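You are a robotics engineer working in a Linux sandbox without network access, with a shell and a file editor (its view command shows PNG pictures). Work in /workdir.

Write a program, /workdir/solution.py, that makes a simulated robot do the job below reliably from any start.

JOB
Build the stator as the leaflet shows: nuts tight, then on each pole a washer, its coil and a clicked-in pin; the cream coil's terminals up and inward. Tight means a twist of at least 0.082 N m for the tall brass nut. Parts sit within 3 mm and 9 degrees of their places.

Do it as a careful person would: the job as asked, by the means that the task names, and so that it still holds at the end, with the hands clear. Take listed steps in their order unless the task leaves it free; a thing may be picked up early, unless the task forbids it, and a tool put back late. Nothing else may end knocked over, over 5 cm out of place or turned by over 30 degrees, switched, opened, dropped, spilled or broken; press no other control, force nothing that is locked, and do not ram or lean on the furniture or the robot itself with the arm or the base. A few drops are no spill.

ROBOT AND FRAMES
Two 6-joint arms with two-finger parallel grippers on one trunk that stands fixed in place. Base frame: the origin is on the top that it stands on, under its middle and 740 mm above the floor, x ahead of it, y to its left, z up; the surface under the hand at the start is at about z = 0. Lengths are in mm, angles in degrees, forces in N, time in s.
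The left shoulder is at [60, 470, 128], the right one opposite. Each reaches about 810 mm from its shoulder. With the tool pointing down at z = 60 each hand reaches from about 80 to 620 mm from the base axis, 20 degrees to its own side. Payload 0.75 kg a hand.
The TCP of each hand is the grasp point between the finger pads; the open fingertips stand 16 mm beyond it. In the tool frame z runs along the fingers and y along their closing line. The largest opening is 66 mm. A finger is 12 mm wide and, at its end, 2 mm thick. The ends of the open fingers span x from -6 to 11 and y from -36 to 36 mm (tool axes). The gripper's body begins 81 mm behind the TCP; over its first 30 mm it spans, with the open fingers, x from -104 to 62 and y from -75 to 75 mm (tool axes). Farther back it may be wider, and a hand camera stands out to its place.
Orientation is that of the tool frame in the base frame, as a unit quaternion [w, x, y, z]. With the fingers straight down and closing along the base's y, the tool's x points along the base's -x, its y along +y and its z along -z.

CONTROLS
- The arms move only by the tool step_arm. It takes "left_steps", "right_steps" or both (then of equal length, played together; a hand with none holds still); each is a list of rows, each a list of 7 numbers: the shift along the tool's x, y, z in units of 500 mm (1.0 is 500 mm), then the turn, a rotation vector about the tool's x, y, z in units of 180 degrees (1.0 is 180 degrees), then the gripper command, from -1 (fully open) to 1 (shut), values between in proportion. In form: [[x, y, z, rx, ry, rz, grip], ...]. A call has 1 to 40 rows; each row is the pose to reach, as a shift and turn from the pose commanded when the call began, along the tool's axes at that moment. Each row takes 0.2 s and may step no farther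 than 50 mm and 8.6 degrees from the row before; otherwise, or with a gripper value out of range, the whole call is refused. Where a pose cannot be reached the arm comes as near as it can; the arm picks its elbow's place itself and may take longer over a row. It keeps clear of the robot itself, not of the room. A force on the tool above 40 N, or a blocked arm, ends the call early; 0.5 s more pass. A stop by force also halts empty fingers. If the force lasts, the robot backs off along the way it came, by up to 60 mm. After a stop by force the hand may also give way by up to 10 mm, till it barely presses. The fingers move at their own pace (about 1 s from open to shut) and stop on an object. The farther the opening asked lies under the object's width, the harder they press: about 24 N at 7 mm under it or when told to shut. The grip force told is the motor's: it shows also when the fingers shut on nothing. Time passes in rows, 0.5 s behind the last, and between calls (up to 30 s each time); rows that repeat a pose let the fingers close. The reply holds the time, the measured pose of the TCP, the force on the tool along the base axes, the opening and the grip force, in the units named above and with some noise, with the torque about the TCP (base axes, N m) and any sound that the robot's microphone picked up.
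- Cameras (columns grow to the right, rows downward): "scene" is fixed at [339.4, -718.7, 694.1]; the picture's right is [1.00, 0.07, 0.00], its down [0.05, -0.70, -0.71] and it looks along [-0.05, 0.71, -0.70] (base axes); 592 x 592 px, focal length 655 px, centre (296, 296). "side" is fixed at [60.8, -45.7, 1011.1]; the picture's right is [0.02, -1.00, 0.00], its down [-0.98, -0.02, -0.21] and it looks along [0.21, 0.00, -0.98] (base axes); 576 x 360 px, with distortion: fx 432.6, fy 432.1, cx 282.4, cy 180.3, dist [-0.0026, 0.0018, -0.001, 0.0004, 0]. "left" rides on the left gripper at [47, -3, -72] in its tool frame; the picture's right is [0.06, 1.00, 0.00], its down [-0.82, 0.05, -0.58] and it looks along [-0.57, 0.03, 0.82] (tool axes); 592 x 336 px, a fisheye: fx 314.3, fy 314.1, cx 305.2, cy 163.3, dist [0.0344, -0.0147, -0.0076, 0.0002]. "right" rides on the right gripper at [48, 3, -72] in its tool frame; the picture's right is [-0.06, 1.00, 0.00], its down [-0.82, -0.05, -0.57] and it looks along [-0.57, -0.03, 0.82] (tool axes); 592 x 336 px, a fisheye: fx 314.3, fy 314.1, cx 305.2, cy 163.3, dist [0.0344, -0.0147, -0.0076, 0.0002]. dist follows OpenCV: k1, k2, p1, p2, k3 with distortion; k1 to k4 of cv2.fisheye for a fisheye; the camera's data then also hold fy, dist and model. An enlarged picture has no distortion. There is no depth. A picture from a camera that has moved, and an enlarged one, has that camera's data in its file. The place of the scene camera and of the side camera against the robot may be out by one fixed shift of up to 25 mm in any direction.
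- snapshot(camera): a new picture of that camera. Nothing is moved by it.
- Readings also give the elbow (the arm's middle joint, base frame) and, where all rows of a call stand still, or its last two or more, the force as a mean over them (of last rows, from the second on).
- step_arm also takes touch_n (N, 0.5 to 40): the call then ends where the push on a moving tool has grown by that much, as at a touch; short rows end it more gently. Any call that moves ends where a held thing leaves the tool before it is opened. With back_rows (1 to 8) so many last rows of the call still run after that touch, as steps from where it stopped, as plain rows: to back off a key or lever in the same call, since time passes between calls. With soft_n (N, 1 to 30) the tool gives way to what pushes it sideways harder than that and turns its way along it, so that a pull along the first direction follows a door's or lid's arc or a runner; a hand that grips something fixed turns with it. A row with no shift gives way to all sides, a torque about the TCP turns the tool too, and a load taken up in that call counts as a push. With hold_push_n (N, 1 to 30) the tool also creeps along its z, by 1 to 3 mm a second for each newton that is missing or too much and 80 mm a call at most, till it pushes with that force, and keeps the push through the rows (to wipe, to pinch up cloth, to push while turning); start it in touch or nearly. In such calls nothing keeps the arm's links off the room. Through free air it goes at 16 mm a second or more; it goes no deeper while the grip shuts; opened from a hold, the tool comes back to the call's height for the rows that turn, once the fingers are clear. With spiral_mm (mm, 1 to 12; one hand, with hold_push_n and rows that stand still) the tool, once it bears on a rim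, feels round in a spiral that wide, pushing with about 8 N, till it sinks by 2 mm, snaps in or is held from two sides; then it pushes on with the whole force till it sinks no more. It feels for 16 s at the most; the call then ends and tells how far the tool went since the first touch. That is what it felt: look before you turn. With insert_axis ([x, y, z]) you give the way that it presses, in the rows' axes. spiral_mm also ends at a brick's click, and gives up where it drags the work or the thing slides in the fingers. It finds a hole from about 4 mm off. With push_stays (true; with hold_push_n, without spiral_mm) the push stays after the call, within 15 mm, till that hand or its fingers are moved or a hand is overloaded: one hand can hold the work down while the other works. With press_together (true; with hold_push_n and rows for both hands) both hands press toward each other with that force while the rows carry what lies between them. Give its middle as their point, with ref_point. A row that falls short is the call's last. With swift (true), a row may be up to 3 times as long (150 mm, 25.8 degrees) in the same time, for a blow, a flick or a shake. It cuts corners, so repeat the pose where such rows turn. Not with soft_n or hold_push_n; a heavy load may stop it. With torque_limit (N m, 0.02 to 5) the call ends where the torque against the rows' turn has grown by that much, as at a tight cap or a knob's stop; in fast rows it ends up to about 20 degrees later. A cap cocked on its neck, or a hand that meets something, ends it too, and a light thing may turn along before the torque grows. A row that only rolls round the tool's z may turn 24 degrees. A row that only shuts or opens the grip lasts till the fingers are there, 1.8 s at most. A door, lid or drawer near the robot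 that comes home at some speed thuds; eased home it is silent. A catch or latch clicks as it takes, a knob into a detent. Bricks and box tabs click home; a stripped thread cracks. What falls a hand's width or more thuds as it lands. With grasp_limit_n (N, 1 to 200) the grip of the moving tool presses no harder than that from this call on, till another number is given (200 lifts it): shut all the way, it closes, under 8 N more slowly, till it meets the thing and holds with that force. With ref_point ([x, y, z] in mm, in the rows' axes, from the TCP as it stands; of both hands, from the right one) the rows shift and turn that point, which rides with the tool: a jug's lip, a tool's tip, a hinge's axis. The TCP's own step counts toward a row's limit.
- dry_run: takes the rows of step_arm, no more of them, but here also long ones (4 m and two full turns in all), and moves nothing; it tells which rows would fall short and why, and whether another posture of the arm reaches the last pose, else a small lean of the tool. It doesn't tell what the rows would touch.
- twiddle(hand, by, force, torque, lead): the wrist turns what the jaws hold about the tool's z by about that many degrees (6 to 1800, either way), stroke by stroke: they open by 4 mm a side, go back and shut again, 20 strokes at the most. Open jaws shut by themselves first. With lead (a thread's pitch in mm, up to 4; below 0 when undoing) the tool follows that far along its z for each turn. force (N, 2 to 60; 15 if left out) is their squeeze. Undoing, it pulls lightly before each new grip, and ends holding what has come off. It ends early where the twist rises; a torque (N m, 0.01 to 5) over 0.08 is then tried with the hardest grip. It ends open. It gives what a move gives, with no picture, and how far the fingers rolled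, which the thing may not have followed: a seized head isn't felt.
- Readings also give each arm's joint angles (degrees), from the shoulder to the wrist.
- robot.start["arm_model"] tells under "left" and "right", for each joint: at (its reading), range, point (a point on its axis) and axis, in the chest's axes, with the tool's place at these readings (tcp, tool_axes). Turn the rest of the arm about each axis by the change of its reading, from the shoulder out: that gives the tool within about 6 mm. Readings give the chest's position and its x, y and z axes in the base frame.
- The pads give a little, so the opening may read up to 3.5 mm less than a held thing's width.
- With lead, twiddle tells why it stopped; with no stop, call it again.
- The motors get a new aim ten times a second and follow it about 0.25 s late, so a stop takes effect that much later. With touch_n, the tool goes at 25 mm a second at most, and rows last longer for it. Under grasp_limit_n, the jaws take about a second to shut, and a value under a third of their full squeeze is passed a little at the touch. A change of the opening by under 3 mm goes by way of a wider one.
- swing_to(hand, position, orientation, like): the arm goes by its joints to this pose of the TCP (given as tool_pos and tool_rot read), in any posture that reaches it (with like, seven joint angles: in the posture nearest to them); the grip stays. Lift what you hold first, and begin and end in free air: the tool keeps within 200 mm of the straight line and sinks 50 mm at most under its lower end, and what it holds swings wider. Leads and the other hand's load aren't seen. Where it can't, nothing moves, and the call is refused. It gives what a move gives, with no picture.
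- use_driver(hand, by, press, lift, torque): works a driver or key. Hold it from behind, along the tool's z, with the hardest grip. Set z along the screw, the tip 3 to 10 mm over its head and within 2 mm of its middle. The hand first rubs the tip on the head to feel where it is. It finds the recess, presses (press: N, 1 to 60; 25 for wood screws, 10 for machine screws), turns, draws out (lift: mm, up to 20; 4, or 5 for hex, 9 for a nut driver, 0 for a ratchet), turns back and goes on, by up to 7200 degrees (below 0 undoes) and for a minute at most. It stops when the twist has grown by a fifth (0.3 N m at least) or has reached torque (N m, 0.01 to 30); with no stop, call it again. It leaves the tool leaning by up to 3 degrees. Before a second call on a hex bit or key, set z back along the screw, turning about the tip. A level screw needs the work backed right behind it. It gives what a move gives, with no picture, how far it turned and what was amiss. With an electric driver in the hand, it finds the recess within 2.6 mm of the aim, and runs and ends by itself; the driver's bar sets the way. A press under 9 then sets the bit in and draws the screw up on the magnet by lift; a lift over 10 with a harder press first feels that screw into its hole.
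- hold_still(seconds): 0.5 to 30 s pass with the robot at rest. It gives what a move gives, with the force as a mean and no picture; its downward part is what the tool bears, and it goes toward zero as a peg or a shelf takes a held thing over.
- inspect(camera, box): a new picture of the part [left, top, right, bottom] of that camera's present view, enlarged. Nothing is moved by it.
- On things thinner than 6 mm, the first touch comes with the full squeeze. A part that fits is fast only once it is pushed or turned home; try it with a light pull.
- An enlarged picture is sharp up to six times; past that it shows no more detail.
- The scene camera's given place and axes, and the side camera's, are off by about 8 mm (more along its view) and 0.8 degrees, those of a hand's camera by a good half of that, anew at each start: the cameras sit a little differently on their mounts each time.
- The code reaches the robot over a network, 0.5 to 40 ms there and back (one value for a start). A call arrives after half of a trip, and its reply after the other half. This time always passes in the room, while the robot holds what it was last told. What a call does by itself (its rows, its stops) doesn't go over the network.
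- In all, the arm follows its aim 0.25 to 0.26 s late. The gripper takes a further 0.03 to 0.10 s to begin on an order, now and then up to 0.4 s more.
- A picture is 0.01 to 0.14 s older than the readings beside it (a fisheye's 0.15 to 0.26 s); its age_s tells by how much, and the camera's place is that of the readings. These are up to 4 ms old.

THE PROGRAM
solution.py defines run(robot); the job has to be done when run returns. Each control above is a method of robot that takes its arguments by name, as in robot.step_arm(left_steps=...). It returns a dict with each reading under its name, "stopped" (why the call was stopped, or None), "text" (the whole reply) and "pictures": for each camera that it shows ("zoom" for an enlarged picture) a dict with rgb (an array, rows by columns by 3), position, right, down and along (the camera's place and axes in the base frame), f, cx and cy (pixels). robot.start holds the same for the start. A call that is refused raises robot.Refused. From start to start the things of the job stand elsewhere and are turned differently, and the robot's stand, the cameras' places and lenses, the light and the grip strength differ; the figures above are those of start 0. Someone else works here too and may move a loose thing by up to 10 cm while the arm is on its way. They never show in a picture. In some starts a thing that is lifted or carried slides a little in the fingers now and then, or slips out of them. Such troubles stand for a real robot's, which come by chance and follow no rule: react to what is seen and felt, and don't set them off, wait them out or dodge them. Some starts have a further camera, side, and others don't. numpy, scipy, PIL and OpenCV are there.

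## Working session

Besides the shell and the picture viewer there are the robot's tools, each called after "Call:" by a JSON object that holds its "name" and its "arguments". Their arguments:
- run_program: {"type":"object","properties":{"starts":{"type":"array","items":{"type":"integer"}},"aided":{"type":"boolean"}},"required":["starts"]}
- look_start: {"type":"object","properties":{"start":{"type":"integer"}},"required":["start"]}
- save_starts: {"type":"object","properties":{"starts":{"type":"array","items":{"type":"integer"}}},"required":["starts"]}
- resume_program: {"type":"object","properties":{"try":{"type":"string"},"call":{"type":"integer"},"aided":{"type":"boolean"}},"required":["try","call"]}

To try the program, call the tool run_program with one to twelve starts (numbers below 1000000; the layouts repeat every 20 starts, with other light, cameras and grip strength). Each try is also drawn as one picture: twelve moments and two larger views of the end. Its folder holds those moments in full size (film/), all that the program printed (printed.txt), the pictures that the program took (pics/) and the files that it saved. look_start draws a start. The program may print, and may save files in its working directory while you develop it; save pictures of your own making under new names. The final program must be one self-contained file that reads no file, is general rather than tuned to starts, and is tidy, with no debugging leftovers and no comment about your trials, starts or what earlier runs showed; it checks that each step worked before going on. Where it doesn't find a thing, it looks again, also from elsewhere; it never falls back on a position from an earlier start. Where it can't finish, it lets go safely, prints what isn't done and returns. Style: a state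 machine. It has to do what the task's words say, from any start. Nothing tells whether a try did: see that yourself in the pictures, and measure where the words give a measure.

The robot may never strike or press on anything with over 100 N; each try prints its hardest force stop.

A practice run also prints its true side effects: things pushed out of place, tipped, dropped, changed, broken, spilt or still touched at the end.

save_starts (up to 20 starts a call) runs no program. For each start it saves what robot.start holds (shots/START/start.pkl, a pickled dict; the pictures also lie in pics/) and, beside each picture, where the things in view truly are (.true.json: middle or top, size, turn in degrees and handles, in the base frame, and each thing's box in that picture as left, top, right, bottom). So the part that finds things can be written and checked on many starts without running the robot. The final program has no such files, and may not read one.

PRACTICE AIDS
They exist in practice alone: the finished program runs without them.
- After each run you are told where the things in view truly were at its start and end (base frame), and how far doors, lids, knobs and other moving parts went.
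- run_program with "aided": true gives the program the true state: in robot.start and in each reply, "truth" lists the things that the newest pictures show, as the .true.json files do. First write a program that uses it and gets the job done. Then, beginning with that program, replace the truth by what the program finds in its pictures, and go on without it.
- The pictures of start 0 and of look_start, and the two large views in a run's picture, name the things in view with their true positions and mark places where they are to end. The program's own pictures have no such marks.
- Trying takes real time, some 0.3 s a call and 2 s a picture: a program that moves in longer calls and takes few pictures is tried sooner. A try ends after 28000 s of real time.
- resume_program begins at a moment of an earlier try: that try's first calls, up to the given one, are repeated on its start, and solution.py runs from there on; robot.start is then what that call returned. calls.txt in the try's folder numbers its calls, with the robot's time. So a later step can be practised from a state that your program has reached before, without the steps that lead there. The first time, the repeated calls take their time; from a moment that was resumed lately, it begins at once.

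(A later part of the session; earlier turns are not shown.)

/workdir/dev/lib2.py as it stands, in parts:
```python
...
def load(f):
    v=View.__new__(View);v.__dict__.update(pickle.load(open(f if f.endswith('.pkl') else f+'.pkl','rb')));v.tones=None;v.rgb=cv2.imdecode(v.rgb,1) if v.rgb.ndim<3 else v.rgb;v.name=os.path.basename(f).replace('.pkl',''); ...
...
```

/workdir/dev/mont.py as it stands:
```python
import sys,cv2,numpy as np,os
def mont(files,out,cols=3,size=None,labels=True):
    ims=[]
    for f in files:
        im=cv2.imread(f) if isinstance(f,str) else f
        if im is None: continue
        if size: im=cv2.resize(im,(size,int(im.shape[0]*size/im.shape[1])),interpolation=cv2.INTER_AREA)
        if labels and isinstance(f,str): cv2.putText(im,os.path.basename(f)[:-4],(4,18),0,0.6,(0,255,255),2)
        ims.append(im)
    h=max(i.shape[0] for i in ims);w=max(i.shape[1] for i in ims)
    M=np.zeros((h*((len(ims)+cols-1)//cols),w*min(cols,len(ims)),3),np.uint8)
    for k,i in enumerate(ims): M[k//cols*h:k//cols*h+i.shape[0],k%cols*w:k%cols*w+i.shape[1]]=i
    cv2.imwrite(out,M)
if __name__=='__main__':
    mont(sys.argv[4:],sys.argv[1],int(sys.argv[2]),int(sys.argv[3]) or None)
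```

```bash
cd /workdir; cat src/c_view*; sed -n '/def pickup_shape/,/^$/p' src/e_parts*; cat dev/lib2.py; cat runs/047_start79/pics/1266_zoom.json; cat src/d_link*
```

```text
# ---------------------------------------------------------------------------------------------
# Pictures, and fitting a shape's edges to one.
# ---------------------------------------------------------------------------------------------

BINS = 16


class View:
    """One picture with its lens. Points and poses are given in the camera's own frame."""

    def __init__(self, picture):
        self.rgb = np.ascontiguousarray(picture["rgb"])
        self.size = np.array(self.rgb.shape[1::-1])
        self.f = np.array([picture["f"], picture.get("fy", picture["f"])])
        self.centre = np.array([picture["cx"], picture["cy"]]) - 0.5
        self.fisheye = np.array(picture["dist"], float) if picture.get("model") == "fisheye" else None
        axes = np.array([picture["right"], picture["down"], picture["along"]]).T
        self.pose = frame(Rotation.from_matrix(axes).as_matrix(), picture["position"])
        self.free = np.ones(self.rgb.shape[:2], bool)
        self.slopes, self.maps, self.tones = {}, {}, None

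    def around(self, pixel, half):
        """The part of the picture within so many pixels of one."""
        part = copy.copy(self)
        (left, top), (right, bottom) = np.clip(np.round([pixel - half, pixel + half]), 0, self.size).astype(int)
        part.rgb, part.free = self.rgb[top:bottom, left:right], self.free[top:bottom, left:right]
        part.size, part.centre = np.array(part.rgb.shape[1::-1]), self.centre - (left, top)
        part.slopes, part.maps, part.tones = {}, {}, None
        return part

    def pixels(self, points):
        """Where points of the room lie in the picture."""
        return self.project(carry(inv(self.pose), points))

    def project(self, points):
        points = np.asarray(points, float)
        flat = points[..., :2] / np.maximum(points[..., 2:], 1e-3)
        if self.fisheye is not None:
            radius = np.maximum(norm(flat), 1e-9)
            angle = np.arctan(radius)
            flat = flat * (angle * np.polyval(np.r_[self.fisheye[::-1], 1], angle ** 2) / radius)[..., None]
        return self.centre + self.f * flat

    def rays(self, pixels):
        flat = (np.asarray(pixels, float) - self.centre) / self.f
        if self.fisheye is not None:
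            angle = radius = np.maximum(norm(flat), 1e-9)
            for _ in range(5):
                angle = radius / np.polyval(np.r_[self.fisheye[::-1], 1], angle ** 2)
            flat = flat * (np.tan(np.minimum(angle, 1.5)) / radius)[..., None]
        return unit(np.concatenate([flat, np.ones(flat.shape[:-1] + (1,))], -1))

    def shows(self, pixels, border=3):
        inside = ((pixels >= border) & (pixels <= self.size - 1 - border)).all(-1)
        cells = np.clip(np.round(pixels), 0, self.size - 1).astype(int)
        return inside & self.free[cells[..., 1], cells[..., 0]]

    def slope(self, level):
        """Slopes of brightness and of two hues, in a picture halved `level` times."""
        if level not in self.slopes:
            r, g, b = np.sqrt(self.rgb.astype(np.float32) + 8).transpose(2, 0, 1)
            image = cv2.merge([(r + g + b) / 3, r - g, (r + g) / 2 - b])
            for _ in range(level):
                image = cv2.pyrDown(image)
            image = cv2.GaussianBlur(image, (0, 0), 0.6 if level else 1.0)
            self.slopes[level] = [cv2.Sobel(image, cv2.CV_32F, 1 - k, k, scale=0.125) for k in (0, 1)]
        return self.slopes[level]

    def edge_maps(self, level):
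        """For each direction: how much each pixel looks like an edge that gets lighter that way,
        and after those, how much like an edge across that direction of any kind."""
        if level not in self.maps:
            gx, gy = self.slope(level)
            xx, xy, yy = (gx * gx).sum(2), (gx * gy).sum(2), (gy * gy).sum(2)
            power = xx + yy
            around = cv2.GaussianBlur(power, (0, 0), 2.5)
            strength = power / (power + around + 0.08 ** 2)
            angle = 0.5 * np.arctan2(2 * xy, xx - yy)
            maps = np.full((BINS + BINS // 2, *np.add(angle.shape, 2)), 0.1, np.float32)
            inner = maps[:, 1:-1, 1:-1]
            for k in range(BINS // 2):
                way = np.float32(2 * np.pi * k / BINS)
                plain = strength * np.cos(angle - way) ** 12
                lighter = gx[..., 0] * np.cos(way) + gy[..., 0] * np.sin(way) > 0
                for row, weight in ((k, 1.3 * lighter), (k + BINS // 2, 1.3 * ~lighter), (k + BINS, 1)):
                    inner[row] = cv2.GaussianBlur(np.float32(plain * weight), (0, 0), 0.8)
            inner[:, ~self.free[::2 ** level, ::2 ** level]] = 0.1
            self.maps[level] = maps
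        return self.maps[level]


class Outline:
    """The samples of a shape that a view shows at a pose, with their places in the picture."""

    def __init__(self, view, shape, pose, blockers=(), most=700):
        rows = shape.seen_from(inv(pose)[:3, 3])
        points = carry(pose, rows[:, :3])
        keep = (points[:, 2] > 20) & view.shows(view.project(points))
        self.share = keep.sum() / max(len(keep), 1)
        rows, points = rows[keep], points[keep]
        for other, place in blockers:
            keep = ~other.hides(inv(place)[:3, 3], carry(inv(place), points))
            rows, points = rows[keep], points[keep]
        length = norm(np.cross(rows[:, 3:6] @ pose[:3, :3].T, unit(points)))
        rows = rows[length > 0.25]
        if len(rows) > most:
            rows = rows[np.linspace(0, len(rows) - 1, most).astype(int)]
        self.view, self.rows, self.tone = view, rows, rows[:, 13]
        self.move(pose)

    def move(self, pose):
        """Pixels, normals (towards the lighter side, if known) and their change with a small move."""
        view, rows, rot = self.view, self.rows, pose[:3, :3]
        points = carry(pose, rows[:, :3])
        self.pixels = view.project(points)
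        lens = np.stack([view.project(points + 0.01 * e) - self.pixels for e in np.eye(3)], -1) @ rot / 0.01
        along = unit(np.einsum("nij,nj->ni", lens, rows[:, 3:6]))
        self.normals = np.c_[-along[:, 1], along[:, 0]] * np.where(self.tone < 0, -1, 1)[:, None]
        self.change = np.concatenate([lens, np.cross(rows[:, None, :3], lens) * RAD], -1)

    def score(self, level, offsets):
        """Mean edge evidence for each set of pixel offsets (sets x samples x 2)."""
        maps = self.view.edge_maps(level)
        bins = np.round(np.arctan2(self.normals[:, 1], self.normals[:, 0]) * BINS / (2 * np.pi)).astype(int)
        bins = np.where(self.tone != 0, bins % BINS, BINS + bins % (BINS // 2))
        cells = ((self.pixels.astype(np.float32) + offsets) * np.float32(0.5 ** level) + np.float32(1.5))
        cells = cells.astype(np.int32)
        _, rows, columns = maps.shape
        index = (bins * rows + np.clip(cells[..., 1], 0, rows - 1)) * columns + np.clip(cells[..., 0], 0, columns - 1)
        return maps.ravel()[index].mean(-1)

    def nearest_edges(self, reach):
        """Distance along each normal to the likeliest edge nearby, and how clear that edge is."""
        steps = np.arange(-reach - 1, reach + 1.1, 0.5)
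        along = np.c_[self.normals[:, 1], -self.normals[:, 0]]
        gx, gy = self.view.slope(0)
        sx = sy = 0
        for side in (-1.5, 0, 1.5):
            at = ((self.pixels + side * along)[:, None] + steps[:, None] * self.normals[:, None]).astype(np.float32)
            sx = sx + cv2.remap(gx, at, None, cv2.INTER_LINEAR) / 3
            sy = sy + cv2.remap(gy, at, None, cv2.INTER_LINEAR) / 3
        nx, ny = self.normals.T[:, :, None, None]
        across, skew = sx * nx + sy * ny, norm(sx * ny - sy * nx)
        height = norm(across)
        middle = height[:, 1:-1]
        clear = np.maximum(middle - 1.5 * skew[:, 1:-1], 0)
        clear *= (middle >= height[:, :-2]) & (middle > height[:, 2:])
        clear *= (self.tone == 0)[:, None] | (across[:, 1:-1, 0] > 0)
        clear = clear ** 2 / (clear ** 2 + 0.07 ** 2 + (0.3 * height.max(1, keepdims=True)) ** 2)
        best = (clear / (1 + (2 * steps[1:-1] / reach) ** 2)).argmax(1)
        rows = np.arange(len(best))
        a, b, c = (height[rows, best + k] for k in range(3))
        peak = np.clip(0.25 * (a - c) / np.minimum(a - 2 * b + c, -1e-9), -0.25, 0.25)
        return steps[best + 1] + peak, clear[rows, best]


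class Fit:
    """A shape's pose; how many of its edge samples, and what share of them, lie in the picture;
    and quality: the share of those at which an edge was found."""

    def __init__(self, pose, quality=0.0, count=0, share=0.0, info=None):
        self.pose, self.quality, self.count, self.share = pose, quality, count, share
        self.info = np.zeros((6, 6)) if info is None else info


def search(view, shape, pose, cov, blockers=(), tries=500):
    """Random search, from coarse to fine, for the pose within cov that lies best on edges."""
    rng = np.random.default_rng(0)
    root = np.linalg.cholesky(cov + 1e-8 * np.eye(6))
    mean, width = np.zeros(6), np.eye(6)
    line = Outline(view, shape, pose, blockers, most=220)
    if len(line.rows) < 12:
        return pose
    extent = norm(np.ptp(line.pixels, axis=0))
    for _ in range(14):
        line.move(pose @ nudge(root @ mean))
        steps = rng.standard_normal((tries, 6)) @ width.T
        steps[0] = 0
        offsets = (steps @ (line.change @ root).reshape(-1, 6).T).astype(np.float32).reshape(tries, -1, 2)
        wander = np.sqrt((offsets[:40] ** 2).mean())
        level = int(np.clip(np.log2(min(wander / 2, extent / 35)), 0, 3))
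        score = line.score(level, offsets) - 0.002 * ((mean + steps) ** 2).sum(1)
        best = steps[np.argsort(-score)[:tries // 25]]
        weight = np.linspace(2, 0, len(best)) ** 2
        centre = weight @ best / weight.sum()
        mean = mean + centre
        width = np.linalg.cholesky(0.75 * np.cov((best - centre).T) + 0.2 * width @ width.T + 1e-9 * np.eye(6))
        if wander < 1.0:
            break
    return pose @ nudge(root @ mean)


def refine(view, shape, pose, cov, blockers=(), prior=None):
    """Robust least squares on the distances to nearby edges, held towards the prior pose by cov."""
    prior = pose if prior is None else prior
    stiff = np.linalg.inv(cov + 1e-8 * np.eye(6))
    for k, reach in enumerate((5, 4, 3, 2, 2, 2)):
        if k in (0, 3):
            line = Outline(view, shape, pose, blockers)
        if len(line.rows) < 12:
            return Fit(pose)
        line.move(pose)
        miss, clear = line.nearest_edges(reach)
        slope = np.einsum("ni,nij->nj", line.normals, line.change)
        step = np.zeros(6)
        for _ in range(3):
            weight = clear / (1 + ((miss - slope @ step) / (0.4 * reach)) ** 2) ** 2
            info = slope.T * weight @ slope * 0.5
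            step = np.linalg.solve(info + stiff, 0.5 * slope.T @ (weight * miss) + stiff @ gap(pose, prior))
        pose = pose @ nudge(step)
    found = np.minimum(2.5 * clear, 1) * (np.abs(miss - slope @ step) < 1.2)
    return Fit(pose, float(found.mean()), len(found), line.share, info)


def slide(view, shape, pose, reach, blockers=()):
    """The best level shift of a pose within reach (mm), by trying all; also its score."""
    line = Outline(view, shape, pose, blockers, most=200)
    if len(line.rows) < 12:
        return pose, 0.0
    ways = view.pose[:2, :3]
    scale = view.f[0] / norm(carry(pose, line.rows[:, :3].mean(0)))
    level = int(np.clip(np.log2(min(reach * scale / 8, norm(np.ptp(line.pixels, axis=0)) / 35)), 0, 3))
    steps = np.linspace(-reach, reach, 2 * min(int(reach * scale / 2 ** level) + 1, 22) + 1)
    moves = np.stack(np.meshgrid(steps, steps), -1).reshape(-1, 2) @ ways
    change = line.change[..., :3].reshape(-1, 3).astype(np.float32)
    score = line.score(level, ((moves @ pose[:3, :3]).astype(np.float32) @ change.T).reshape(len(moves), -1, 2))
    return shift(*moves[score.argmax()]) @ pose, float(score.max()) * min(1.0, 0.3 + line.share)


def pickup_shape():
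    """Its origin is under its foot, which is long in y."""
    shape = Shape(0.7)
    foot, body = oblong(6.55, 19, 4.1, 2), oblong(6.45, 8.95, 1.5, 3)
    shape.loft(foot, [(0, 0), (3, 0)], sides=False)
    for sign in (1, -1):
        shape.mark(circle(2.3, 0, 14 * sign), 3, 1)
    shape.loft(body, [(3, 0), (25.7, 0), (26.6, 0.38), (27, 1.27)], creases=[1, 0, 0, 0])
    for side in (EYE, turn(z=180)):
        shape.mark(circle(2.86, 0, 19.7), 6.65, -1, side @ SIDEWAYS)
    shape.solid(foot, 0, 3)
    shape.solid(body, 3, 26.6)
    return shape

import os;os.environ['OMP_NUM_THREADS']=os.environ['OPENBLAS_NUM_THREADS']='1'
import enum,itertools,copy,pickle,glob,os,sys,time
for f in sorted(glob.glob('/workdir/src/[a-z]_*.py')): exec(open(f).read())
sys.path.insert(0,'/workdir/dev')
from mont import mont
np.set_printoptions(precision=2,suppress=True,linewidth=200)
def load(f):
    v=View.__new__(View);v.__dict__.update(pickle.load(open(f if f.endswith('.pkl') else f+'.pkl','rb')));v.tones=None;v.rgb=cv2.imdecode(v.rgb,1) if v.rgb.ndim<3 else v.rgb;v.name=os.path.basename(f).replace('.pkl','');return v
def draw(v,items,txt='',im=None,most=700):
    im=v.rgb[:,:,::-1].copy() if im is None else im;back=inv(v.pose)
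    for it in items:
        o=Outline(v,it[0],back@it[1],[(a,back@b) for a,b in (it[2] if len(it)>2 else ())],most=most)
        if len(o.rows)<1: continue
        m,c=o.nearest_edges(2)
        for p,ok in zip(o.pixels,(np.abs(m)<1.2)&(c>0.2)): cv2.circle(im,tuple((p*8).astype(int)),6,(0,255,0) if ok else (0,0,255),-1,cv2.LINE_AA,3)
    cv2.putText(im,txt,(4,22),0,0.7,(0,255,255),2)
    return im
def bundle(mk,P,views,world,free,reaches=(7,6,5,4,3,3,2,2),own=(.5,.5,.35,.2,.2,.3),blockers=(),zfree=1e-3,starts=None):
    """shared world pose, small own moves"""
    P=dict(P);n=len(free);d=np.zeros((len(views),6)) if starts is None else np.array([gap(world,s) for s in starts])
    for reach in reaches:
        sh=mk(P);D=[]
        for nm in free:
            for e in (1e-6,-1e-6,1e-8):
                Q=dict(P);Q[nm]+=e;sq=mk(Q,False).samples
                if len(sq)==len(sh.samples): break
            dd=(sq[:,:3]-sh.samples[:,:3])/e;dd[np.abs(dd).max(1)>200]=0;D.append(dd)
        D=np.stack(D,-1);sh.samples=np.c_[sh.samples,np.arange(len(sh.samples))]
        N=n+6+6*len(views);Js=[];ms=[];cs=[]
        for i,v in enumerate(views):
            b=inv(v.pose);o=Outline(v,sh,b@world@nudge(d[i]),[(s,b@p) for s,p in blockers],most=1500);m,c=o.nearest_edges(reach)
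            sl=np.einsum('ni,nij->nj',o.normals,o.change);J=np.zeros((len(m),N))
            J[:,:n]=np.einsum('ni,nij->nj',sl[:,:3],D[o.rows[:,14].astype(int)]);J[:,n:n+6]=sl;J[:,n+6+6*i:n+12+6*i]=sl
            Js.append(J);ms.append(m);cs.append(c)
        J=np.vstack(Js);m=np.concatenate(ms);c=np.concatenate(cs);x=np.zeros(N)
        S=np.r_[np.full(n,2.),[.1,.1,zfree,1e4,1e4,.1],np.tile(8/np.array(own)**2,len(views))];x0=np.r_[np.zeros(n+6),-d.ravel()]
        for _ in range(4):
            w=c/(1+((m-J@x)/(0.4*reach))**2)**2
            H=J.T*w@J+np.diag(S);x=np.linalg.solve(H,J.T@(w*m)+S*x0)
        for j,nm in enumerate(free):P[nm]+=x[j]
        world=world@nudge(x[n:n+6]);d+=x[n+6:].reshape(-1,6)
    sd=np.sqrt(np.diag(np.linalg.inv(H))[:n])
    print(' '.join('%s=%.2f(%.2f)'%(k,P[k],s) for k,s in zip(free,sd)),'rms %.2f'%np.sqrt((w*m*m).sum()/w.sum()),'in %.2f'%(np.abs(m-J@x)<1.2).mean(),'at',world[:3,3],'own',d.std(0))
    return P,world,[world@nudge(k) for k in d]
{"position": [236.6, -436.8, 294.4], "right": [0.0716, 0.9956, -0.0607], "down": [0.9422, -0.0475, 0.3315], "along": [0.3272, -0.081, -0.9415], "f": 546.2, "cx": 297.5, "cy": 339.7, "age_s": 0.194}# ---------------------------------------------------------------------------------------------
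# An arm's links. Joint values are 6-vectors in degrees; all functions also take stacks of them.
# ---------------------------------------------------------------------------------------------

JOINTS = [0, 1, 3, 4, 5, 6]


def hinge(axis, angles):
    c, s = np.cos(angles * RAD), np.sin(angles * RAD)
    i, j = (axis + 1) % 3, (axis + 2) % 3
    out = np.zeros(np.shape(angles) + (3, 3))
    out[..., axis, axis] = 1
    out[..., i, i], out[..., i, j], out[..., j, i], out[..., j, j] = c, -s, s, c
    return out


class Links:
    """Waist, shoulder, elbow and a wrist whose three axes meet; the left arm mirrors the right."""

    def __init__(self, start, side):
        model = start["arm_model"][side]
        points = np.array(model["point"])[JOINTS]
        upper = points[2] - points[1]
        self.sign = np.sign(model["axis"][0][2])
        self.limits = np.array(model["range"])[JOINTS]
        self.shoulder = points[1] + start["chest position"]
        self.upper, self.fore, self.hand = norm(upper), norm(points[4] - points[2]), norm(model["tcp"] - points[4])
        self.crook = wrap(np.arctan2(upper @ np.cross(model["axis"][1], UP), upper[2]) / RAD - model["at"][1])

    def chain(self, q):
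        """The joints' axes and places, and the tool's pose."""
        q = np.moveaxis(np.asarray(q, float), -1, 0)
        waist = hinge(2, self.sign * q[0])
        fore = waist @ hinge(1, q[1] + q[2])
        bent = fore @ hinge(2, self.sign * q[3]) @ hinge(1, q[4])
        elbow = self.shoulder + self.upper * (waist @ hinge(1, q[1] + self.crook))[..., 2]
        wrist = elbow + self.fore * fore[..., 2]
        pose = np.zeros(q.shape[1:] + (4, 4))
        pose[..., :3, :3] = bent @ hinge(2, self.sign * q[5])
        pose[..., :3, 3] = wrist + self.hand * bent[..., 2]
        pose[..., 3, 3] = 1
        axes = [self.sign * waist[..., 2], waist[..., 1], waist[..., 1],
                self.sign * fore[..., 2], bent[..., 1], self.sign * bent[..., 2]]
        places = [self.shoulder + 0 * elbow] * 2 + [elbow] + [wrist] * 3
        return np.stack(axes, -2), np.stack(places, -2), pose

    def tool(self, q):
        return self.chain(q)[2]

    def jacobian(self, q):
        """The tool's shift and turn, along the base's axes, for a degree of each joint."""
        axes, places, pose = self.chain(q)
        return np.vstack([np.cross(axes, pose[:3, 3] - places).T * RAD, axes.T])

    def solve(self, pose):
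        """Joint values for a pose, elbow up, and by how many mm it lies within the arm's stretch."""
        reach = pose[..., :3, 3] - self.hand * pose[..., :3, 2] - self.shoulder
        waist, span = np.arctan2(reach[..., 1], reach[..., 0]) / RAD, norm(reach)
        bend = np.arccos(np.clip((span ** 2 - self.upper ** 2 - self.fore ** 2) / (2 * self.upper * self.fore), -1, 1))
        lift = np.arctan2(norm(reach[..., :2]), reach[..., 2])
        lift = (lift - np.arctan2(self.fore * np.sin(bend), self.upper + self.fore * np.cos(bend))) / RAD
        rest = hinge(1, -lift - bend / RAD) @ hinge(2, -waist) @ pose[..., :3, :3]
        q = [self.sign * waist, lift - self.crook, bend / RAD + self.crook,
             self.sign * np.arctan2(rest[..., 1, 2], rest[..., 0, 2]) / RAD,
             np.arccos(np.clip(rest[..., 2, 2], -1, 1)) / RAD,
             self.sign * np.arctan2(rest[..., 2, 1], -rest[..., 2, 0]) / RAD]
        return np.stack(q, -1), self.upper + self.fore - span

    def slack(self, q):
        """Degrees from the nearest joint limit."""
        return np.minimum(q - self.limits[:, 0], self.limits[:, 1] - q).min(-1)

    def read(self, reply, side):
        """The joint readings, sharpened by the tool's pose, which is told more finely."""
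        q = np.array(reply[side + "_joint angles"])[JOINTS]
        rot = Rotation.from_quat(np.roll(reply[side + "_tool_rot"], -1))
        pose = self.tool(q)
        miss = np.r_[reply[side + "_tool_pos"] - pose[:3, 3],
                     (rot * Rotation.from_matrix(pose[:3, :3].T)).as_rotvec() / RAD]
        weight = np.repeat([10.0, 20.0], 3)
        slope = self.jacobian(q) * weight[:, None]
        return q + np.linalg.solve(slope.T @ slope + np.eye(6) / 0.03 ** 2, slope.T @ (miss * weight))
```

```bash
cd /workdir; cat src/f_arm*; cat src/g_room* | sed -n 1,175p; cat dev/drop2.py
```

```text
# ---------------------------------------------------------------------------------------------
# One arm: moves that allow for its soft, sticky joints, and pictures from its hand.
# ---------------------------------------------------------------------------------------------

STIFFNESS = np.array([2.6, 4.6, 4.2, 1.55, 2.2, 0.15])  # N m for a degree
DROOP = np.array([0, 0.18, 0.09, 0.5, 0.55, 0])  # degrees for a N m of the arm's own weight
FRICTION = np.array([0.15, 1.1, 0.45, 0.2, 0.22, 0.22])  # degrees that an order leads a moving joint
RIPPLE = np.array([0.09, 0.15, 0.25, 0.17, 0.2, 0.17])  # degrees by which that lead varies
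HEAVY = np.array([0, 1, 1, 0, 0, 0])  # joints that creep on under a lead
STRENGTH = 11.4  # N m that the shoulder can be trusted to lift
JOINT_SETS = np.array(list(itertools.product((0, 1), repeat=6)), float)
ROW_UNITS = np.repeat([500.0, 180.0], 3)
FINGER_Z, OPEN = 15.0, 66.0  # mm: the fingertips beyond the TCP; the widest opening
PAD = np.array([2.5, 0.0, 10.0])  # the point of the tool's frame by which things are held


class Stuck(Exception):
    """A step cannot go on as planned."""


def finger_corners(width, back=-60.0):
    """Corners of both fingers in the tool's frame, from their tips back to z = back."""
    tip = np.array([[-2, 0, FINGER_Z], [8, 0, FINGER_Z], [8, 1.6, FINGER_Z], [-2, 1.6, FINGER_Z]])
    slope = np.array([[-0.37, 0.1, -1], [0.2, 0.1, -1], [0.2, 0.44, -1], [-0.37, 0.44, -1]])
    corners = np.vstack([tip, tip + slope * (FINGER_Z - back)]) + [0, width / 2, 0]
    return corners, corners * [1, -1, 1]


class Arm:
    def __init__(self, robot, side):
        self.robot, self.side, self.links = robot, side, Links(robot.start, side)
        self.clicks, self.tried = 0, []
        self.note(robot.start)
        self.lens = View(robot.start["pictures"][side])
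        self.told_mount = inv(self.links.tool(self.q)) @ self.lens.pose
        self.offset, self.mount = np.zeros(6), self.told_mount
        self.order, self.in_step, self.opening = self.q.copy(), False, OPEN
        self.weight, self.balance, self.leads = 0.0, PAD, np.array([-FRICTION, FRICTION])

    def note(self, reply):
        self.q = self.links.read(reply, self.side)
        self.width = reply[self.side + "_grip_width"]
        self.force, self.moment = np.array(reply[self.side + "_force"]), np.array(reply[self.side + "_moment"])
        self.stopped = reply["stopped"] or ("out of reach" if "out of reach" in reply["text"] else None)
        self.clicks += any(sound in reply["text"].partition("heard:")[2][:60] for sound in ("snap", "click"))

    def confirm(self):
        if self.stopped:
            raise Stuck(f"the {self.side} arm was stopped: {self.stopped}")

    def twist(self, readings=3):
        """The torque against a turn about the tool's z, as the mean of some readings at rest."""
        total = 0.0
        for _ in range(readings):
            self.note(self.robot.hold_still(seconds=0.5))
            total -= self.moment @ self.links.tool(self.q)[:3, 2]
        return total / readings

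    def pose(self, q=None):
        return self.links.tool((self.q if q is None else q) + self.offset)

    def solve(self, pose):
        q, spare = self.links.solve(pose)
        return q - self.offset, spare

    def own_torques(self, q):
        """What the arm's own weight asks of each joint, in N m; the shoulder's is negative."""
        axes, places, pose = self.links.chain(q)
        masses = [(places[..., 1:3, :].mean(-2), 0.8, 2), (places[..., 2:4, :].mean(-2), 0.75, 3),
                  (pose[..., :3, :] @ (-12, 0, -125, 1), 0.95, 6)]
        return sum((axes * np.cross(at[..., None, :] - places, UP)).sum(-1) * (np.arange(6) < n) * kg * 9.81e-3
                   for at, kg, n in masses)

    def rest_order(self, q, force=(0, 0, 0)):
        """The order that holds the joints at q in the middle of their friction, pushing with a force."""
        axes, places, pose = self.links.chain(q)
        loads = [(PAD, force), (self.balance, UP * self.weight)]
        torques = sum(axes * np.cross(carry(pose, at) - places, load) for at, load in loads).sum(1) * 1e-3
        return q + self.own_torques(q) * DROOP + torques / STIFFNESS

    def lead(self, way, q):
        """By how much the orders must lead joints that move this way (-1 to 1; 0 stays) at these readings.
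        The shoulder's friction grows with its load."""
        grown = np.ones(6)
        grown[1] = np.clip(0.55 - 0.075 * self.own_torques(q)[1], 0.7, 1.12)
        return self.leads.mean(0) + way * grown * np.diff(self.leads, axis=0)[0] / 2

    def learn_leads(self, way, order):
        """Learns from where the joints have come to rest under an order."""
        lacking = order - self.rest_order(self.q) - self.lead(way, self.q)
        for row, sign in zip(self.leads, (-1, 1)):
            usual = sign * FRICTION
            row[:] = np.clip(row + 0.35 * lacking * (way == sign), usual - 2.5 * RIPPLE, usual + 2.5 * RIPPLE)

    def play(self, orders, **options):
        """Sends joint orders, one a row, with more rows put in where a step would be too long."""
        fine = [self.order]
        for order in orders:
            step = gap(self.links.tool(fine[-1]), self.links.tool(order))
            count = int(max(norm(step[:3]) / 46, norm(step[3:]) / 8)) + 1
            if np.array_equal(order[:5], fine[-1][:5]):
                count = int(abs(order[5] - fine[-1][5]) / 23.5) + 1
            fine += list(np.linspace(fine[-1], order, count + 1)[1:])
        poses = self.links.tool(np.array(fine))
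        first = 0
        while first < len(fine) - 1:
            rows = []
            for pose in poses[first + 1:first + 41]:
                rows.append(np.r_[gap(poses[first], pose) / ROW_UNITS, 1 - self.opening / (OPEN / 2)].tolist())
                if np.abs(rows[-1][:6]).max() > 0.9 or norm(rows[-1][3:6]) > 0.9:
                    break
            first += len(rows)
            self.note(self.robot.step_arm(**{self.side + "_steps": rows}, **options))
            self.order = fine[first]
            if self.stopped:
                self.lose_step()
                return False
        return True

    def lose_step(self):
        """After a move that the robot ended or made by itself, its standing order is only a guess."""
        self.order, self.in_step = self.rest_order(self.q), False

    def regain_step(self):
        """In free air: gives the robot an absolute order, on which later rows can build."""
        order = self.rest_order(self.q)
        pose = self.links.tool(order)
        self.note(self.robot.swing_to(
            hand=self.side, position=pose[:3, 3].tolist(), like=np.insert(order, 2, 0).tolist(),
            orientation=np.roll(Rotation.from_matrix(pose[:3, :3]).as_quat(), 1).tolist()))
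        self.order, self.in_step = order, True

    def follow(self, path):
        """Leads the joints along a path of readings, a row for each, and lets them come to rest."""
        path = np.array(path)
        ways = np.tanh(np.diff(path, axis=0, prepend=[self.q]) / 0.03)
        orders = [self.rest_order(q) + self.lead(way, q) for q, way in zip(path, ways)]
        orders += [orders[-1]] * 2
        return self.play(orders + [self.rest_order(path[-1]) + self.lead(0.3 * ways[-1], path[-1])])

    def line(self, goal, pace):
        """A straight move of the tool, by `pace` mm a row."""
        start = self.pose()
        step = gap(start, goal)
        count = int(max(norm(step[:3]) / pace, norm(step[3:]) / min(6, pace / 2))) + 1
        poses = np.array([start @ nudge(step * k / count) for k in range(1, count + 1)])
        return self.follow(self.solve(poses)[0])

    def miss(self, goal, point, slack, axes):
        """How far a point of the tool is off its goal, in units of slack, and its slope by the joints."""
        pose = self.pose()
        slope = self.links.jacobian(self.q + self.offset)
        slope[:3] += np.cross(slope[3:].T, pose[:3, :3] @ point).T * RAD
        miss = np.r_[carry(goal, point) - carry(pose, point), pose[:3, :3] @ gap(pose, goal)[3:]]
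        weigh = np.kron(np.eye(2), axes.T) / np.array(slack)[:, None]
        return weigh @ miss, weigh @ slope

    def surest_step(self, miss, slope, caution=1.0):
        """The joint step that closes a miss with as little as may be of the joints' stick and slip."""
        slopes = slope * JOINT_SETS[1:, None]
        normal = slopes.transpose(0, 2, 1) @ slopes + 0.02 * np.eye(6)
        steps = np.linalg.solve(normal, (miss @ slopes)[..., None])[..., 0]
        cost = norm(steps @ slope.T - miss) ** 2 + caution * JOINT_SETS[1:] @ (RIPPLE ** 2 * (slope ** 2).sum(0) + 0.05)
        return steps[cost.argmin()]

    def inch(self, goal, point, slack, axes=np.eye(3), force=None, caution=1.0, rows=1):
        """A short move towards a goal by few joints: in free air, or pushing on with a force."""
        step = self.surest_step(*self.miss(goal, point, slack, axes), caution)
        way, push = np.sign(step), np.zeros(3) if force is None else force
        orders = [self.rest_order(self.q + step * k / rows, push) + self.lead(way, self.q) for k in range(1, rows + 1)]
        orders += orders[-1:]
        if force is not None:
            return self.play(orders)
        if self.play(orders + [orders[-1], orders[-1] - 0.7 * way * FRICTION * HEAVY]):
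            self.learn_leads(way, orders[-1])
        return not self.stopped

    def relax(self):
        """Takes the strain off the joints, so that they stay where they are."""
        self.play([self.rest_order(self.q) + self.lead(0, self.q)])

    def settle(self, goal, point=PAD, slack=(0.6, 0.6, 0.6, 1, 1, 1), axes=np.eye(3), rounds=12):
        """Inches on until the point lies within slack of its goal; the slack grows a little with each try."""
        for k in range(rounds):
            if np.abs(self.miss(goal, point, slack, axes)[0]).max() < 1 + 0.05 * k:
                return True
            if not self.inch(goal, point, slack, axes, caution=0.15):
                break
        return False

    def roll(self, angle, pace=23.0, **options):
        """Turns the tool about its own z by the last joint alone."""
        rolls = np.linspace(0, angle, int(abs(angle) / pace) + 2)[1:] * self.links.sign
        return self.play(self.order + rolls[:, None] * np.eye(6)[5], **options)

    def feel(self, way):
        """Lets a held part that bears on a rim feel for its hole, pressing along a direction of the room."""
        axis = self.links.tool(self.order)[:3, :3].T @ way
        self.play([self.order] * 3, hold_push_n=5, spiral_mm=3, insert_axis=axis.tolist())
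        self.lose_step()

    def fingers(self, opening):
        self.opening = float(np.clip(opening, 0, OPEN))
        self.play([self.order] * 2)

    def look(self, points, margin=0.0):
        """A picture from the hand, enlarged on these points of the room and so many mm round them."""
        pose = self.pose() @ self.mount
        points = carry(inv(pose), points)
        pixels = self.lens.project(np.vstack([points + [x, y, 0] for x, y in lattice(*[(-margin, margin)] * 2)]))
        side = int(np.clip(np.ptp(pixels, axis=0).max(), 56, self.lens.size.min()))
        corner = np.clip((pixels.min(0) + pixels.max(0) - side) / 2, 0, self.lens.size - side).astype(int)
        view = View(self.robot.inspect(camera=self.side, box=np.r_[corner, corner + side].tolist())["pictures"]["zoom"])
        view.pose, view.q = pose, self.q
        self.mask_fingers(view)
        return view

    def mask_fingers(self, view, margin=0.6):
        mask = np.zeros(view.rgb.shape[:2], np.uint8)
        for corners in finger_corners(self.width):
            rim = np.linspace(corners[:4], corners[4:], 25)
            rim = carry(inv(self.mount), np.linspace(rim, np.roll(rim, 1, 1), 4).reshape(-1, 3))
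            pixels = np.clip(view.project(rim[rim[:, 2] > 8]), -20000, 20000)
            cv2.fillConvexPoly(mask, cv2.convexHull(np.round(pixels).astype(np.int32)), 1)
        view.free = cv2.distanceTransform(1 - mask, cv2.DIST_L2, 3) > 1.5 + margin * view.f[0] / 90


# ---------------------------------------------------------------------------------------------
# What stands in the way, and moves that keep clear of it.
# ---------------------------------------------------------------------------------------------

class Block:
    """A box about a pose, with its upright edges rounded by radius."""

    def __init__(self, pose, half, radius=0.0):
        self.pose, self.half, self.radius = pose, np.array(half, float), radius

    def moved(self, pose):
        return Block(pose @ self.pose, self.half, self.radius)

    def distance(self, points):
        out = np.abs((points - self.pose[:3, 3]) @ self.pose[:3, :3]) - self.half
        x, y, z = out[..., 0] + self.radius, out[..., 1] + self.radius, out[..., 2]
        return off_corner(off_corner(x, y) - self.radius, z)

    def corners(self, n=2):
        return carry(self.pose, lattice(*(np.linspace(-h, h, n) for h in self.half)))


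def off_corner(a, b):
    """The distance from the quarter of a plane in which both a and b are negative."""
    return np.sqrt(np.maximum(a, 0) ** 2 + np.maximum(b, 0) ** 2) + np.minimum(np.maximum(a, b), 0)


def lattice(*axes):
    return np.array(list(itertools.product(*axes)), float)


def post(radius, low, high, x=0.0, y=0.0):
    return Block(shift(x, y, (low + high) / 2), (radius, radius, (high - low) / 2), radius)


TRUNK = [post(51, 0, 58), post(37, 0, 108), Block(shift(0, 0, 100) @ turn(y=-22) @ shift(z=300), (23, 23, 300), 23)]
FIXTURE_BLOCKS = [Block(shift(z=BASE_Z / 2), (60, 82, BASE_Z / 2)), post(72.3, 8, PLATE_Z), post(26, 0, BOSS_Z)]
FIXTURE_BLOCKS += [post(12.7, 0, HUB_Z)] + [post(6, 0, 11, x, y) for x in (-48, 48) for y in (-70, 70)]
FIXTURE_BLOCKS += [post(2.5, 0, STUD_Z, STUD_RADIUS).moved(turn(z=angle)) for angle in STUDS]

# The hand behind its fingers, as balls: x, y, z in the tool's frame, and radius.
HAND_BALLS = np.vstack([lattice((-14, 14), np.linspace(-63, 63, 7), [-95], [17]),
                        lattice((-90, -68, -46), (-18, 18), (-112, -136), [19]),
                        lattice([0], [0], (-125, -160, -200), [42]),
                        [[52, 0, -80, 13], [32, 0, -88, 10]]])
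FOREARM_RADIUS, AMPLE = 38.0, 30.0  # mm; more room than AMPLE is not measured


def finger_points(width):
    """Points on both fingers, closer together towards their tips."""
    points, depths = [], np.array([0, 4, 8, 13, 20, 29, 42, 58, 75])
    for corners in finger_corners(width, -70):
        rings = corners[:4] + (corners[4:] - corners[:4]) * depths[:, None, None] / 85
        points += [rings, (rings[:, ::2] + rings[:, 1::2]) / 2]
    return np.vstack([p.reshape(-1, 3) for p in points])


OPEN_FINGERS = finger_points(OPEN)


def clearance(points, blocks, radii=0.0, most=5.0):
    """For each set of points or balls (sets x points x 3), the least distance to any block, up to `most` mm."""
    least, girth = np.full(len(points), most), np.reshape(radii, (-1, 1))
    low, high = (points - girth).min(1), (points + girth).max(1)
    for block in blocks:
        middle, extent = block.pose[:3, 3], np.abs(block.pose[:3, :3]) @ block.half
        apart = np.maximum(middle - extent - high, low - middle - extent).max(1)
        near = np.flatnonzero(apart < least)
        if len(near):
            least[near] = np.minimum(least[near], (block.distance(points[near]) - radii).min(1))
    return least


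def placed(poses, points):
    return (poses[:, :3, :3] @ points.swapaxes(-1, -2) + poses[:, :3, 3:]).swapaxes(1, 2)


def body_room(arm, q, blocks):
    """Room left round the hand's body and the forearm, for a stack of joint readings."""
    _, places, poses = arm.links.chain(q + arm.offset)
    forearm = places[:, 2, None] + (places[:, 3] - places[:, 2])[:, None] * np.linspace(0, 0.85, 6)[:, None]
    hand = placed(poses, HAND_BALLS[:, :3])
    foot = post(118, 0, 80, *arm.links.shoulder[:2])
    waist = post(85, 0, 175, *arm.links.shoulder[:2])
    return np.minimum.reduce([clearance(hand, blocks + [foot, waist], HAND_BALLS[:, 3], AMPLE),
                              clearance(forearm, blocks, FOREARM_RADIUS, AMPLE),
                              clearance(placed(poses, OPEN_FINGERS), [foot], 0, AMPLE),
                              (hand[..., 2] - HAND_BALLS[:, 3]).min(1), forearm[..., 2].min(1) - FOREARM_RADIUS])


def free_room(arm, q, blocks, load=None):
    """Room left round the whole hand, with the points of a load, in free air."""
    points = placed(arm.pose(q), OPEN_FINGERS if load is None else np.vstack([finger_points(arm.width), load]))
    return np.minimum.reduce([clearance(points, blocks, 0, AMPLE), points[..., 2].min(1), body_room(arm, q, blocks)])


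def reachable(arm, poses, spare=1.0):
    """Joint readings for a stack of poses, and which of them the arm can take."""
    q, left = arm.solve(poses)
    return q, (left > spare) & (arm.links.slack(q) > 3.5) & (q[..., 4] > 12)


def travel(arm, goal, blocks, clutter, load=None):
    """Goes by the joints to these readings, over raised stations where the direct way is too close
    to the blocks or to a layer of clutter, so many mm high, that may lie anywhere."""
    if not arm.in_step:
        arm.regain_step()
    best, best_path = -np.inf, None
    for route in detours(arm, np.array([arm.q, goal])):
        if arm.links.slack(np.array(route[1:])).min() > 0:
            path = np.vstack([arm.q] + [eased(arm, a, b, arm.weight > 0) for a, b in zip(route, route[1:])])
            gone = np.r_[0, np.cumsum(norm(np.diff(arm.pose(path)[:, :3, 3], axis=0)))]
            rooms = [free_room(arm, path, group, load) for group in (blocks, [Block(EYE, (2000, 2000, clutter))])]
            wanted = [np.minimum(room[0] + slope * gone, room[-1] + slope * (gone[-1] - gone)).clip(max=25) - 3
                      for room, slope in zip(rooms, (0.1, 0.5))]
            spare = np.subtract(rooms, wanted).min()
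            if spare > best and rooms[0].min() > min(rooms[0][0], rooms[0][-1], 6) - 3:
                best, best_path = spare, path[1:]
            if best >= 0:
                break
    if best_path is None:
        raise Stuck(f"the {arm.side} arm has no free way")
    arm.follow(best_path)
    arm.confirm()


def detours(arm, ends):
    def raised(q, height):
        pose = arm.pose(q)
        back = unit((arm.links.shoulder - pose[:3, 3]) * [1, 1, 0])
        for pull in (0, 0.3, 0.7, 1.2):
            q, ok = reachable(arm, shift(*height * (UP + pull * back)) @ pose)
            if ok:
                break
        return q if ok else None

    yield list(ends)
    for heights in ((40, 0), (0, 40), (40, 40), (90, 40), (40, 90), (90, 90), (160, 160)):
        stations = [raised(q, height) for q, height in zip(ends, heights) if height]
        if all(q is not None for q in stations):
            yield [ends[0], *stations, ends[1]]
    folded = [np.r_[q[0], 5, 80, 0, 85, q[5]] for q in ends]
    for height in (40, 90):
        stations = [raised(q, height) for q in ends]
        yield [q for q in (ends[0], stations[0], *folded, stations[1], ends[1]) if q is not None]


def eased(arm, a, b, gentle):
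    """Rows from a to b that gather and lose speed over two rows each."""
    poses = arm.links.tool(np.linspace(a, b, 13))
    steps = np.abs(np.array([gap(p, n) for p, n in zip(poses, poses[1:])]))
    count = 12 * max(norm(steps[:, :3]).max() / 42, norm(steps[:, 3:]).max() / 7.6) * (1.6 if gentle else 1)
    count = int(count + 2.5)
    speed = np.minimum(np.minimum(np.arange(count), np.arange(count)[::-1]) + 1, 3)
    return a + (b - a) * (np.cumsum(speed) / speed.sum())[:, None]


def viewpoints(arm, target, distance, blocks, aside):
    """Joint readings from which the hand camera sees a point, so many degrees aside from the tool's z;
    and for each the direction from the point to the camera."""
    sight = np.array([-np.sin(aside * RAD), 0, np.cos(aside * RAD)])
    leans = [EYE] + [turn(z=way) @ turn(y=tilt) @ turn(z=-way) for tilt in (15, 30, 40) for way in range(0, 360, 45)]
    poses = np.array([shift(*target) @ lean @ turn(z=yaw) @ turn(y=180) @ shift(*-(arm.mount[:3, 3] + distance * sight))
                      for lean in leans for yaw in range(0, 360, 30)])
    q, ok = reachable(arm, poses, 4)
    q = q[ok]
    q = q[free_room(arm, q, blocks) > 25] if len(q) else q
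    return q, unit((arm.pose(q) @ arm.mount)[:, :3, 3] - target)


def effort(arm, q):
    """About how many seconds a move to these readings takes."""
    return np.abs((q - arm.q) / [22, 22, 25, 38, 38, 38]).max(-1)



# many forced drops, nuts and washers left out
_s=int(os.getcwd().split('start')[-1].split('_')[0]) if 'start' in os.getcwd() else 0
_r=np.random.default_rng(_s);LEFT=[14];MOST_TROUBLES=200;DROPPED=COILS+(CORE,);SKIP=(1,2);LAST=5
_follow=Arm.follow
def follow(self,path,*a,**k):
    j=JOB[0];t=j and j.task;f=__import__('sys')._getframe
    if t and t.held is not None and len(path)>5 and t.part.kind in DROPPED and LEFT[0]:
        carrying=f(1).f_code.co_name=='travel';entering=f(1).f_code.co_name=='line' and f(3).f_code.co_name=='enter' and t.misses==0 and not t.part.seat and j.depth()>t.part.kind.way.entry
        if _r.random()<(0.5 if carrying and t.spot is None else 0.2 if carrying or entering else 0)*(1.4 if t.part.kind is CREAM else 1):
            n=max(int(len(path)*_r.uniform(0.25,1.0)),1);_follow(self,path[:n]);log('   FORCED DROP',t.part.kind.name,self.pose()[:3,3]);LEFT[0]-=1;t.seat.tries=0;t.part.set_downs=0
            self.fingers(t.hold.width+12);self.fingers(0);self.lose_step();raise Stuck('')
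    return _follow(self,path,*a,**k)
Arm.follow=follow
def UNTIL(job,state):
    for k in SKIP:
        for s in job.steps[k]: s.done=True
    return state is State.PLAN and all(s.done for s in job.steps[LAST])
```

```bash
cd /workdir; for f in runs/0[34]*/log.txt; do r=$(basename $(dirname $f)); grep -A1 "FETCH pickup" $f | grep examine | awk -v r=$r '{print r,$2,$3,$4,($5=="None")?"None":""}'; done | tr '\n' ';'; echo; for f in runs/0[34]*/log.txt; do r=$(basename $(dirname $f)); grep "discover pickup" $f | awk -v r=$r '{print r,$4,$5}'; done | tr '\n' ';'; echo;  grep -H "likeliest pickup" runs/0[34]*/log.txt | head -30
```

```text
032_start21 v1231 q0.87 n379/1 ;032_start22 v1115 q0.84 n378/1 ;032_start23 v913 q0.97 n377/1 ;032_start24 v1064 q0.97 n378/1 ;032_start25 v1298 q0.72 n374/1 ;032_start26 v1011 q0.94 n377/1 ;032_start27 v958 q0.89 n378/1 ;032_start28 v1189 q0.91 n382/1 ;032_start29 v1136 q0.86 n378/1 ;032_start31 v1033 q0.93 n381/1 ;032_start33 v974 q0.87 n378/1 ;039_start30 v963 q0.90 n377/1 ;039_start32 v922 q0.93 n378/1 ;039_start34 v936 q0.30 n337/3 None;039_start34 v940 q0.90 n377/1 ;039_start35 v947 q0.85 n374/1 ;039_start36 v1000 q0.85 n382/1 ;039_start37 v1243 q0.82 n377/1 ;039_start38 v978 q0.94 n378/1 ;039_start39 v1009 q0.92 n377/1 ;039_start39 v1017 q0.75 n378/1 ;039_start40 v1009 q0.86 n296/1 ;039_start40 v1028 q0.93 n382/1 ;039_start42 v942 q0.95 n377/1 ;039_start45 v955 q0.92 n378/1 ;039_start48 v931 q0.92 n381/1 ;041_start41 v1103 q0.86 n373/1 ;041_start43 v1024 q0.89 n377/1 ;041_start44 v962 q0.89 n382/1 ;041_start46 v915 q0.89 n373/1 ;041_start47 v908 q0.93 n377/1 ;041_start49 v1048 q0.90 n377/1 ;041_start50 v990 q0.91 n377/1 ;041_start51 v956 q0.95 n382/1 ;041_start53 v996 q0.90 n379/1 ;041_start57 v964 q0.91 n378/1 ;041_start58 v914 q0.90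 n378/1 ;041_start59 v1062 q0.91 n374/1 ;046_start43 v1139 q0.88 n377/1 ;
032_start20 (77,-298,-0|1.0 q0.80);032_start21 (244,-35,-0|1.0 q0.83);032_start22 (170,-169,-0|1.0 q0.83);032_start23 (593,-322,-0|1.0 q0.84);032_start24 (473,-229,-0|1.0 q0.82);032_start25 (172,-77,-0|1.0 q0.88);032_start26 (386,-344,-0|1.0 q0.75);032_start27 (387,-448,-0|1.0 q0.79);032_start28 (171,-163,-0|1.0 q0.71);032_start29 (466,56,-0|1.0 q0.80);032_start31 (405,-53,-0|1.0 q0.86);032_start33 (117,-133,-0|1.0 q0.74);039_start30 (55,-231,-0|1.0 q0.81);039_start32 (443,-137,-0|1.0 q0.77);039_start34 (328,-270,-0|1.0 q0.52);039_start34 (160,-196,-0|1.0 q0.70);039_start35 (227,-89,-0|1.0 q0.75);039_start36 (406,-246,-0|1.0 q0.92);039_start37 (432,-342,-0|1.0 q0.79);039_start38 MISSING ;039_start38 (426,-121,-1|1.0 q0.82);039_start39 (163,-201,-0|1.0 q0.74);039_start40 (76,-299,-0|1.0 q0.83);039_start42 (171,-167,0|1.0 q0.77);039_start45 (174,-75,-0|1.0 q0.84);039_start48 (173,-164,-0|1.0 q0.80);041_start41 (244,-34,-0|1.0) ;041_start43 (591,-322,-0|1.0) ;041_start44 (473,-232,-0|1.0) ;041_start46 (385,-343,-0|1.0) ;041_start47 (386,-448,-0|1.0) ;041_start49 (467,57,-0|1.0) ;041_start50 (53,-229,0|1.0) ;041_start51 (406,-51,-0|1.0) ;041_start53 (115,-135,-0|1.0) ;041_start57 (435,-342,-0|1.0) ;041_start58 (431,-125,0|1.0) ;041_start59 (166,-200,-0|1.0) ;042_start20 (77,-300,-0|1.0) ;042_start22 (170,-169,0|1.0) ;042_start23 (591,-322,-0|1.0) ;042_start26 (388,-343,-0|1.0) ;042_start27 (387,-448,-0|1.0) ;042_start28 (171,-162,-0|1.0) ;042_start32 (442,-137,-0|1.0) ;042_start34 (161,-196,-0|1.0) ;042_start35 (230,-90,-0|1.0) ;042_start36 (404,-246,-0|1.0) ;043_start21 (244,-35,-0|1.0) ;043_start23 (591,-323,-0|1.0) ;043_start24 (473,-230,-0|1.0) ;043_start25 (172,-77,-0|1.0) ;043_start26 (387,-345,-0|1.0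) ;043_start29 (468,56,-0|1.0) ;043_start31 (406,-52,0|1.0) ;043_start36 (405,-245,-0|1.0) ;
```

```bash
cd /workdir; cat > dev/wide.py <<'E'
import sys,json,glob,os
sys.path.insert(0,'/workdir/dev')
from mont import mont
out=[]
for run in sys.argv[2:]:
    fs=sorted(glob.glob(f'runs/{run}/pics/*_zoom.json'),key=lambda f:int(os.path.basename(f).split('_')[0]))
    w=[f for f in fs if abs(json.load(open(f))['f']-546)<25]
    n=[int(os.path.basename(f).split('_')[0]) for f in w]
    print(run,n)
    out+= [f[:-4]+'png' for f,k in zip(w,n) if 15<k<140]
mont(out,sys.argv[1],7,280)
E
python dev/wide.py dev/m.jpg 047_start79 047_start90
```

```text
047_start79 [7, 14, 39, 42, 44, 46, 49, 51, 55, 58, 60, 63, 65, 67, 70, 73, 76, 80, 826, 853, 855, 988, 1188, 1266, 1271, 1274, 1277, 1282, 1285, 1288, 1291, 1294, 1298, 1301, 1304, 1307, 1310, 1313]
047_start90 [6, 38, 41, 43, 45, 48, 50, 54, 57, 59, 62, 64, 66, 69, 71, 74, 76, 78, 82, 86, 89, 93, 96, 100, 103, 107, 708, 710, 894, 1072, 1143, 1146, 1149, 1152, 1155, 1158, 1163, 1166, 1169, 1172, 1175, 1180, 1183, 1189, 1192, 1195, 1198, 1201, 1204, 1207]
```

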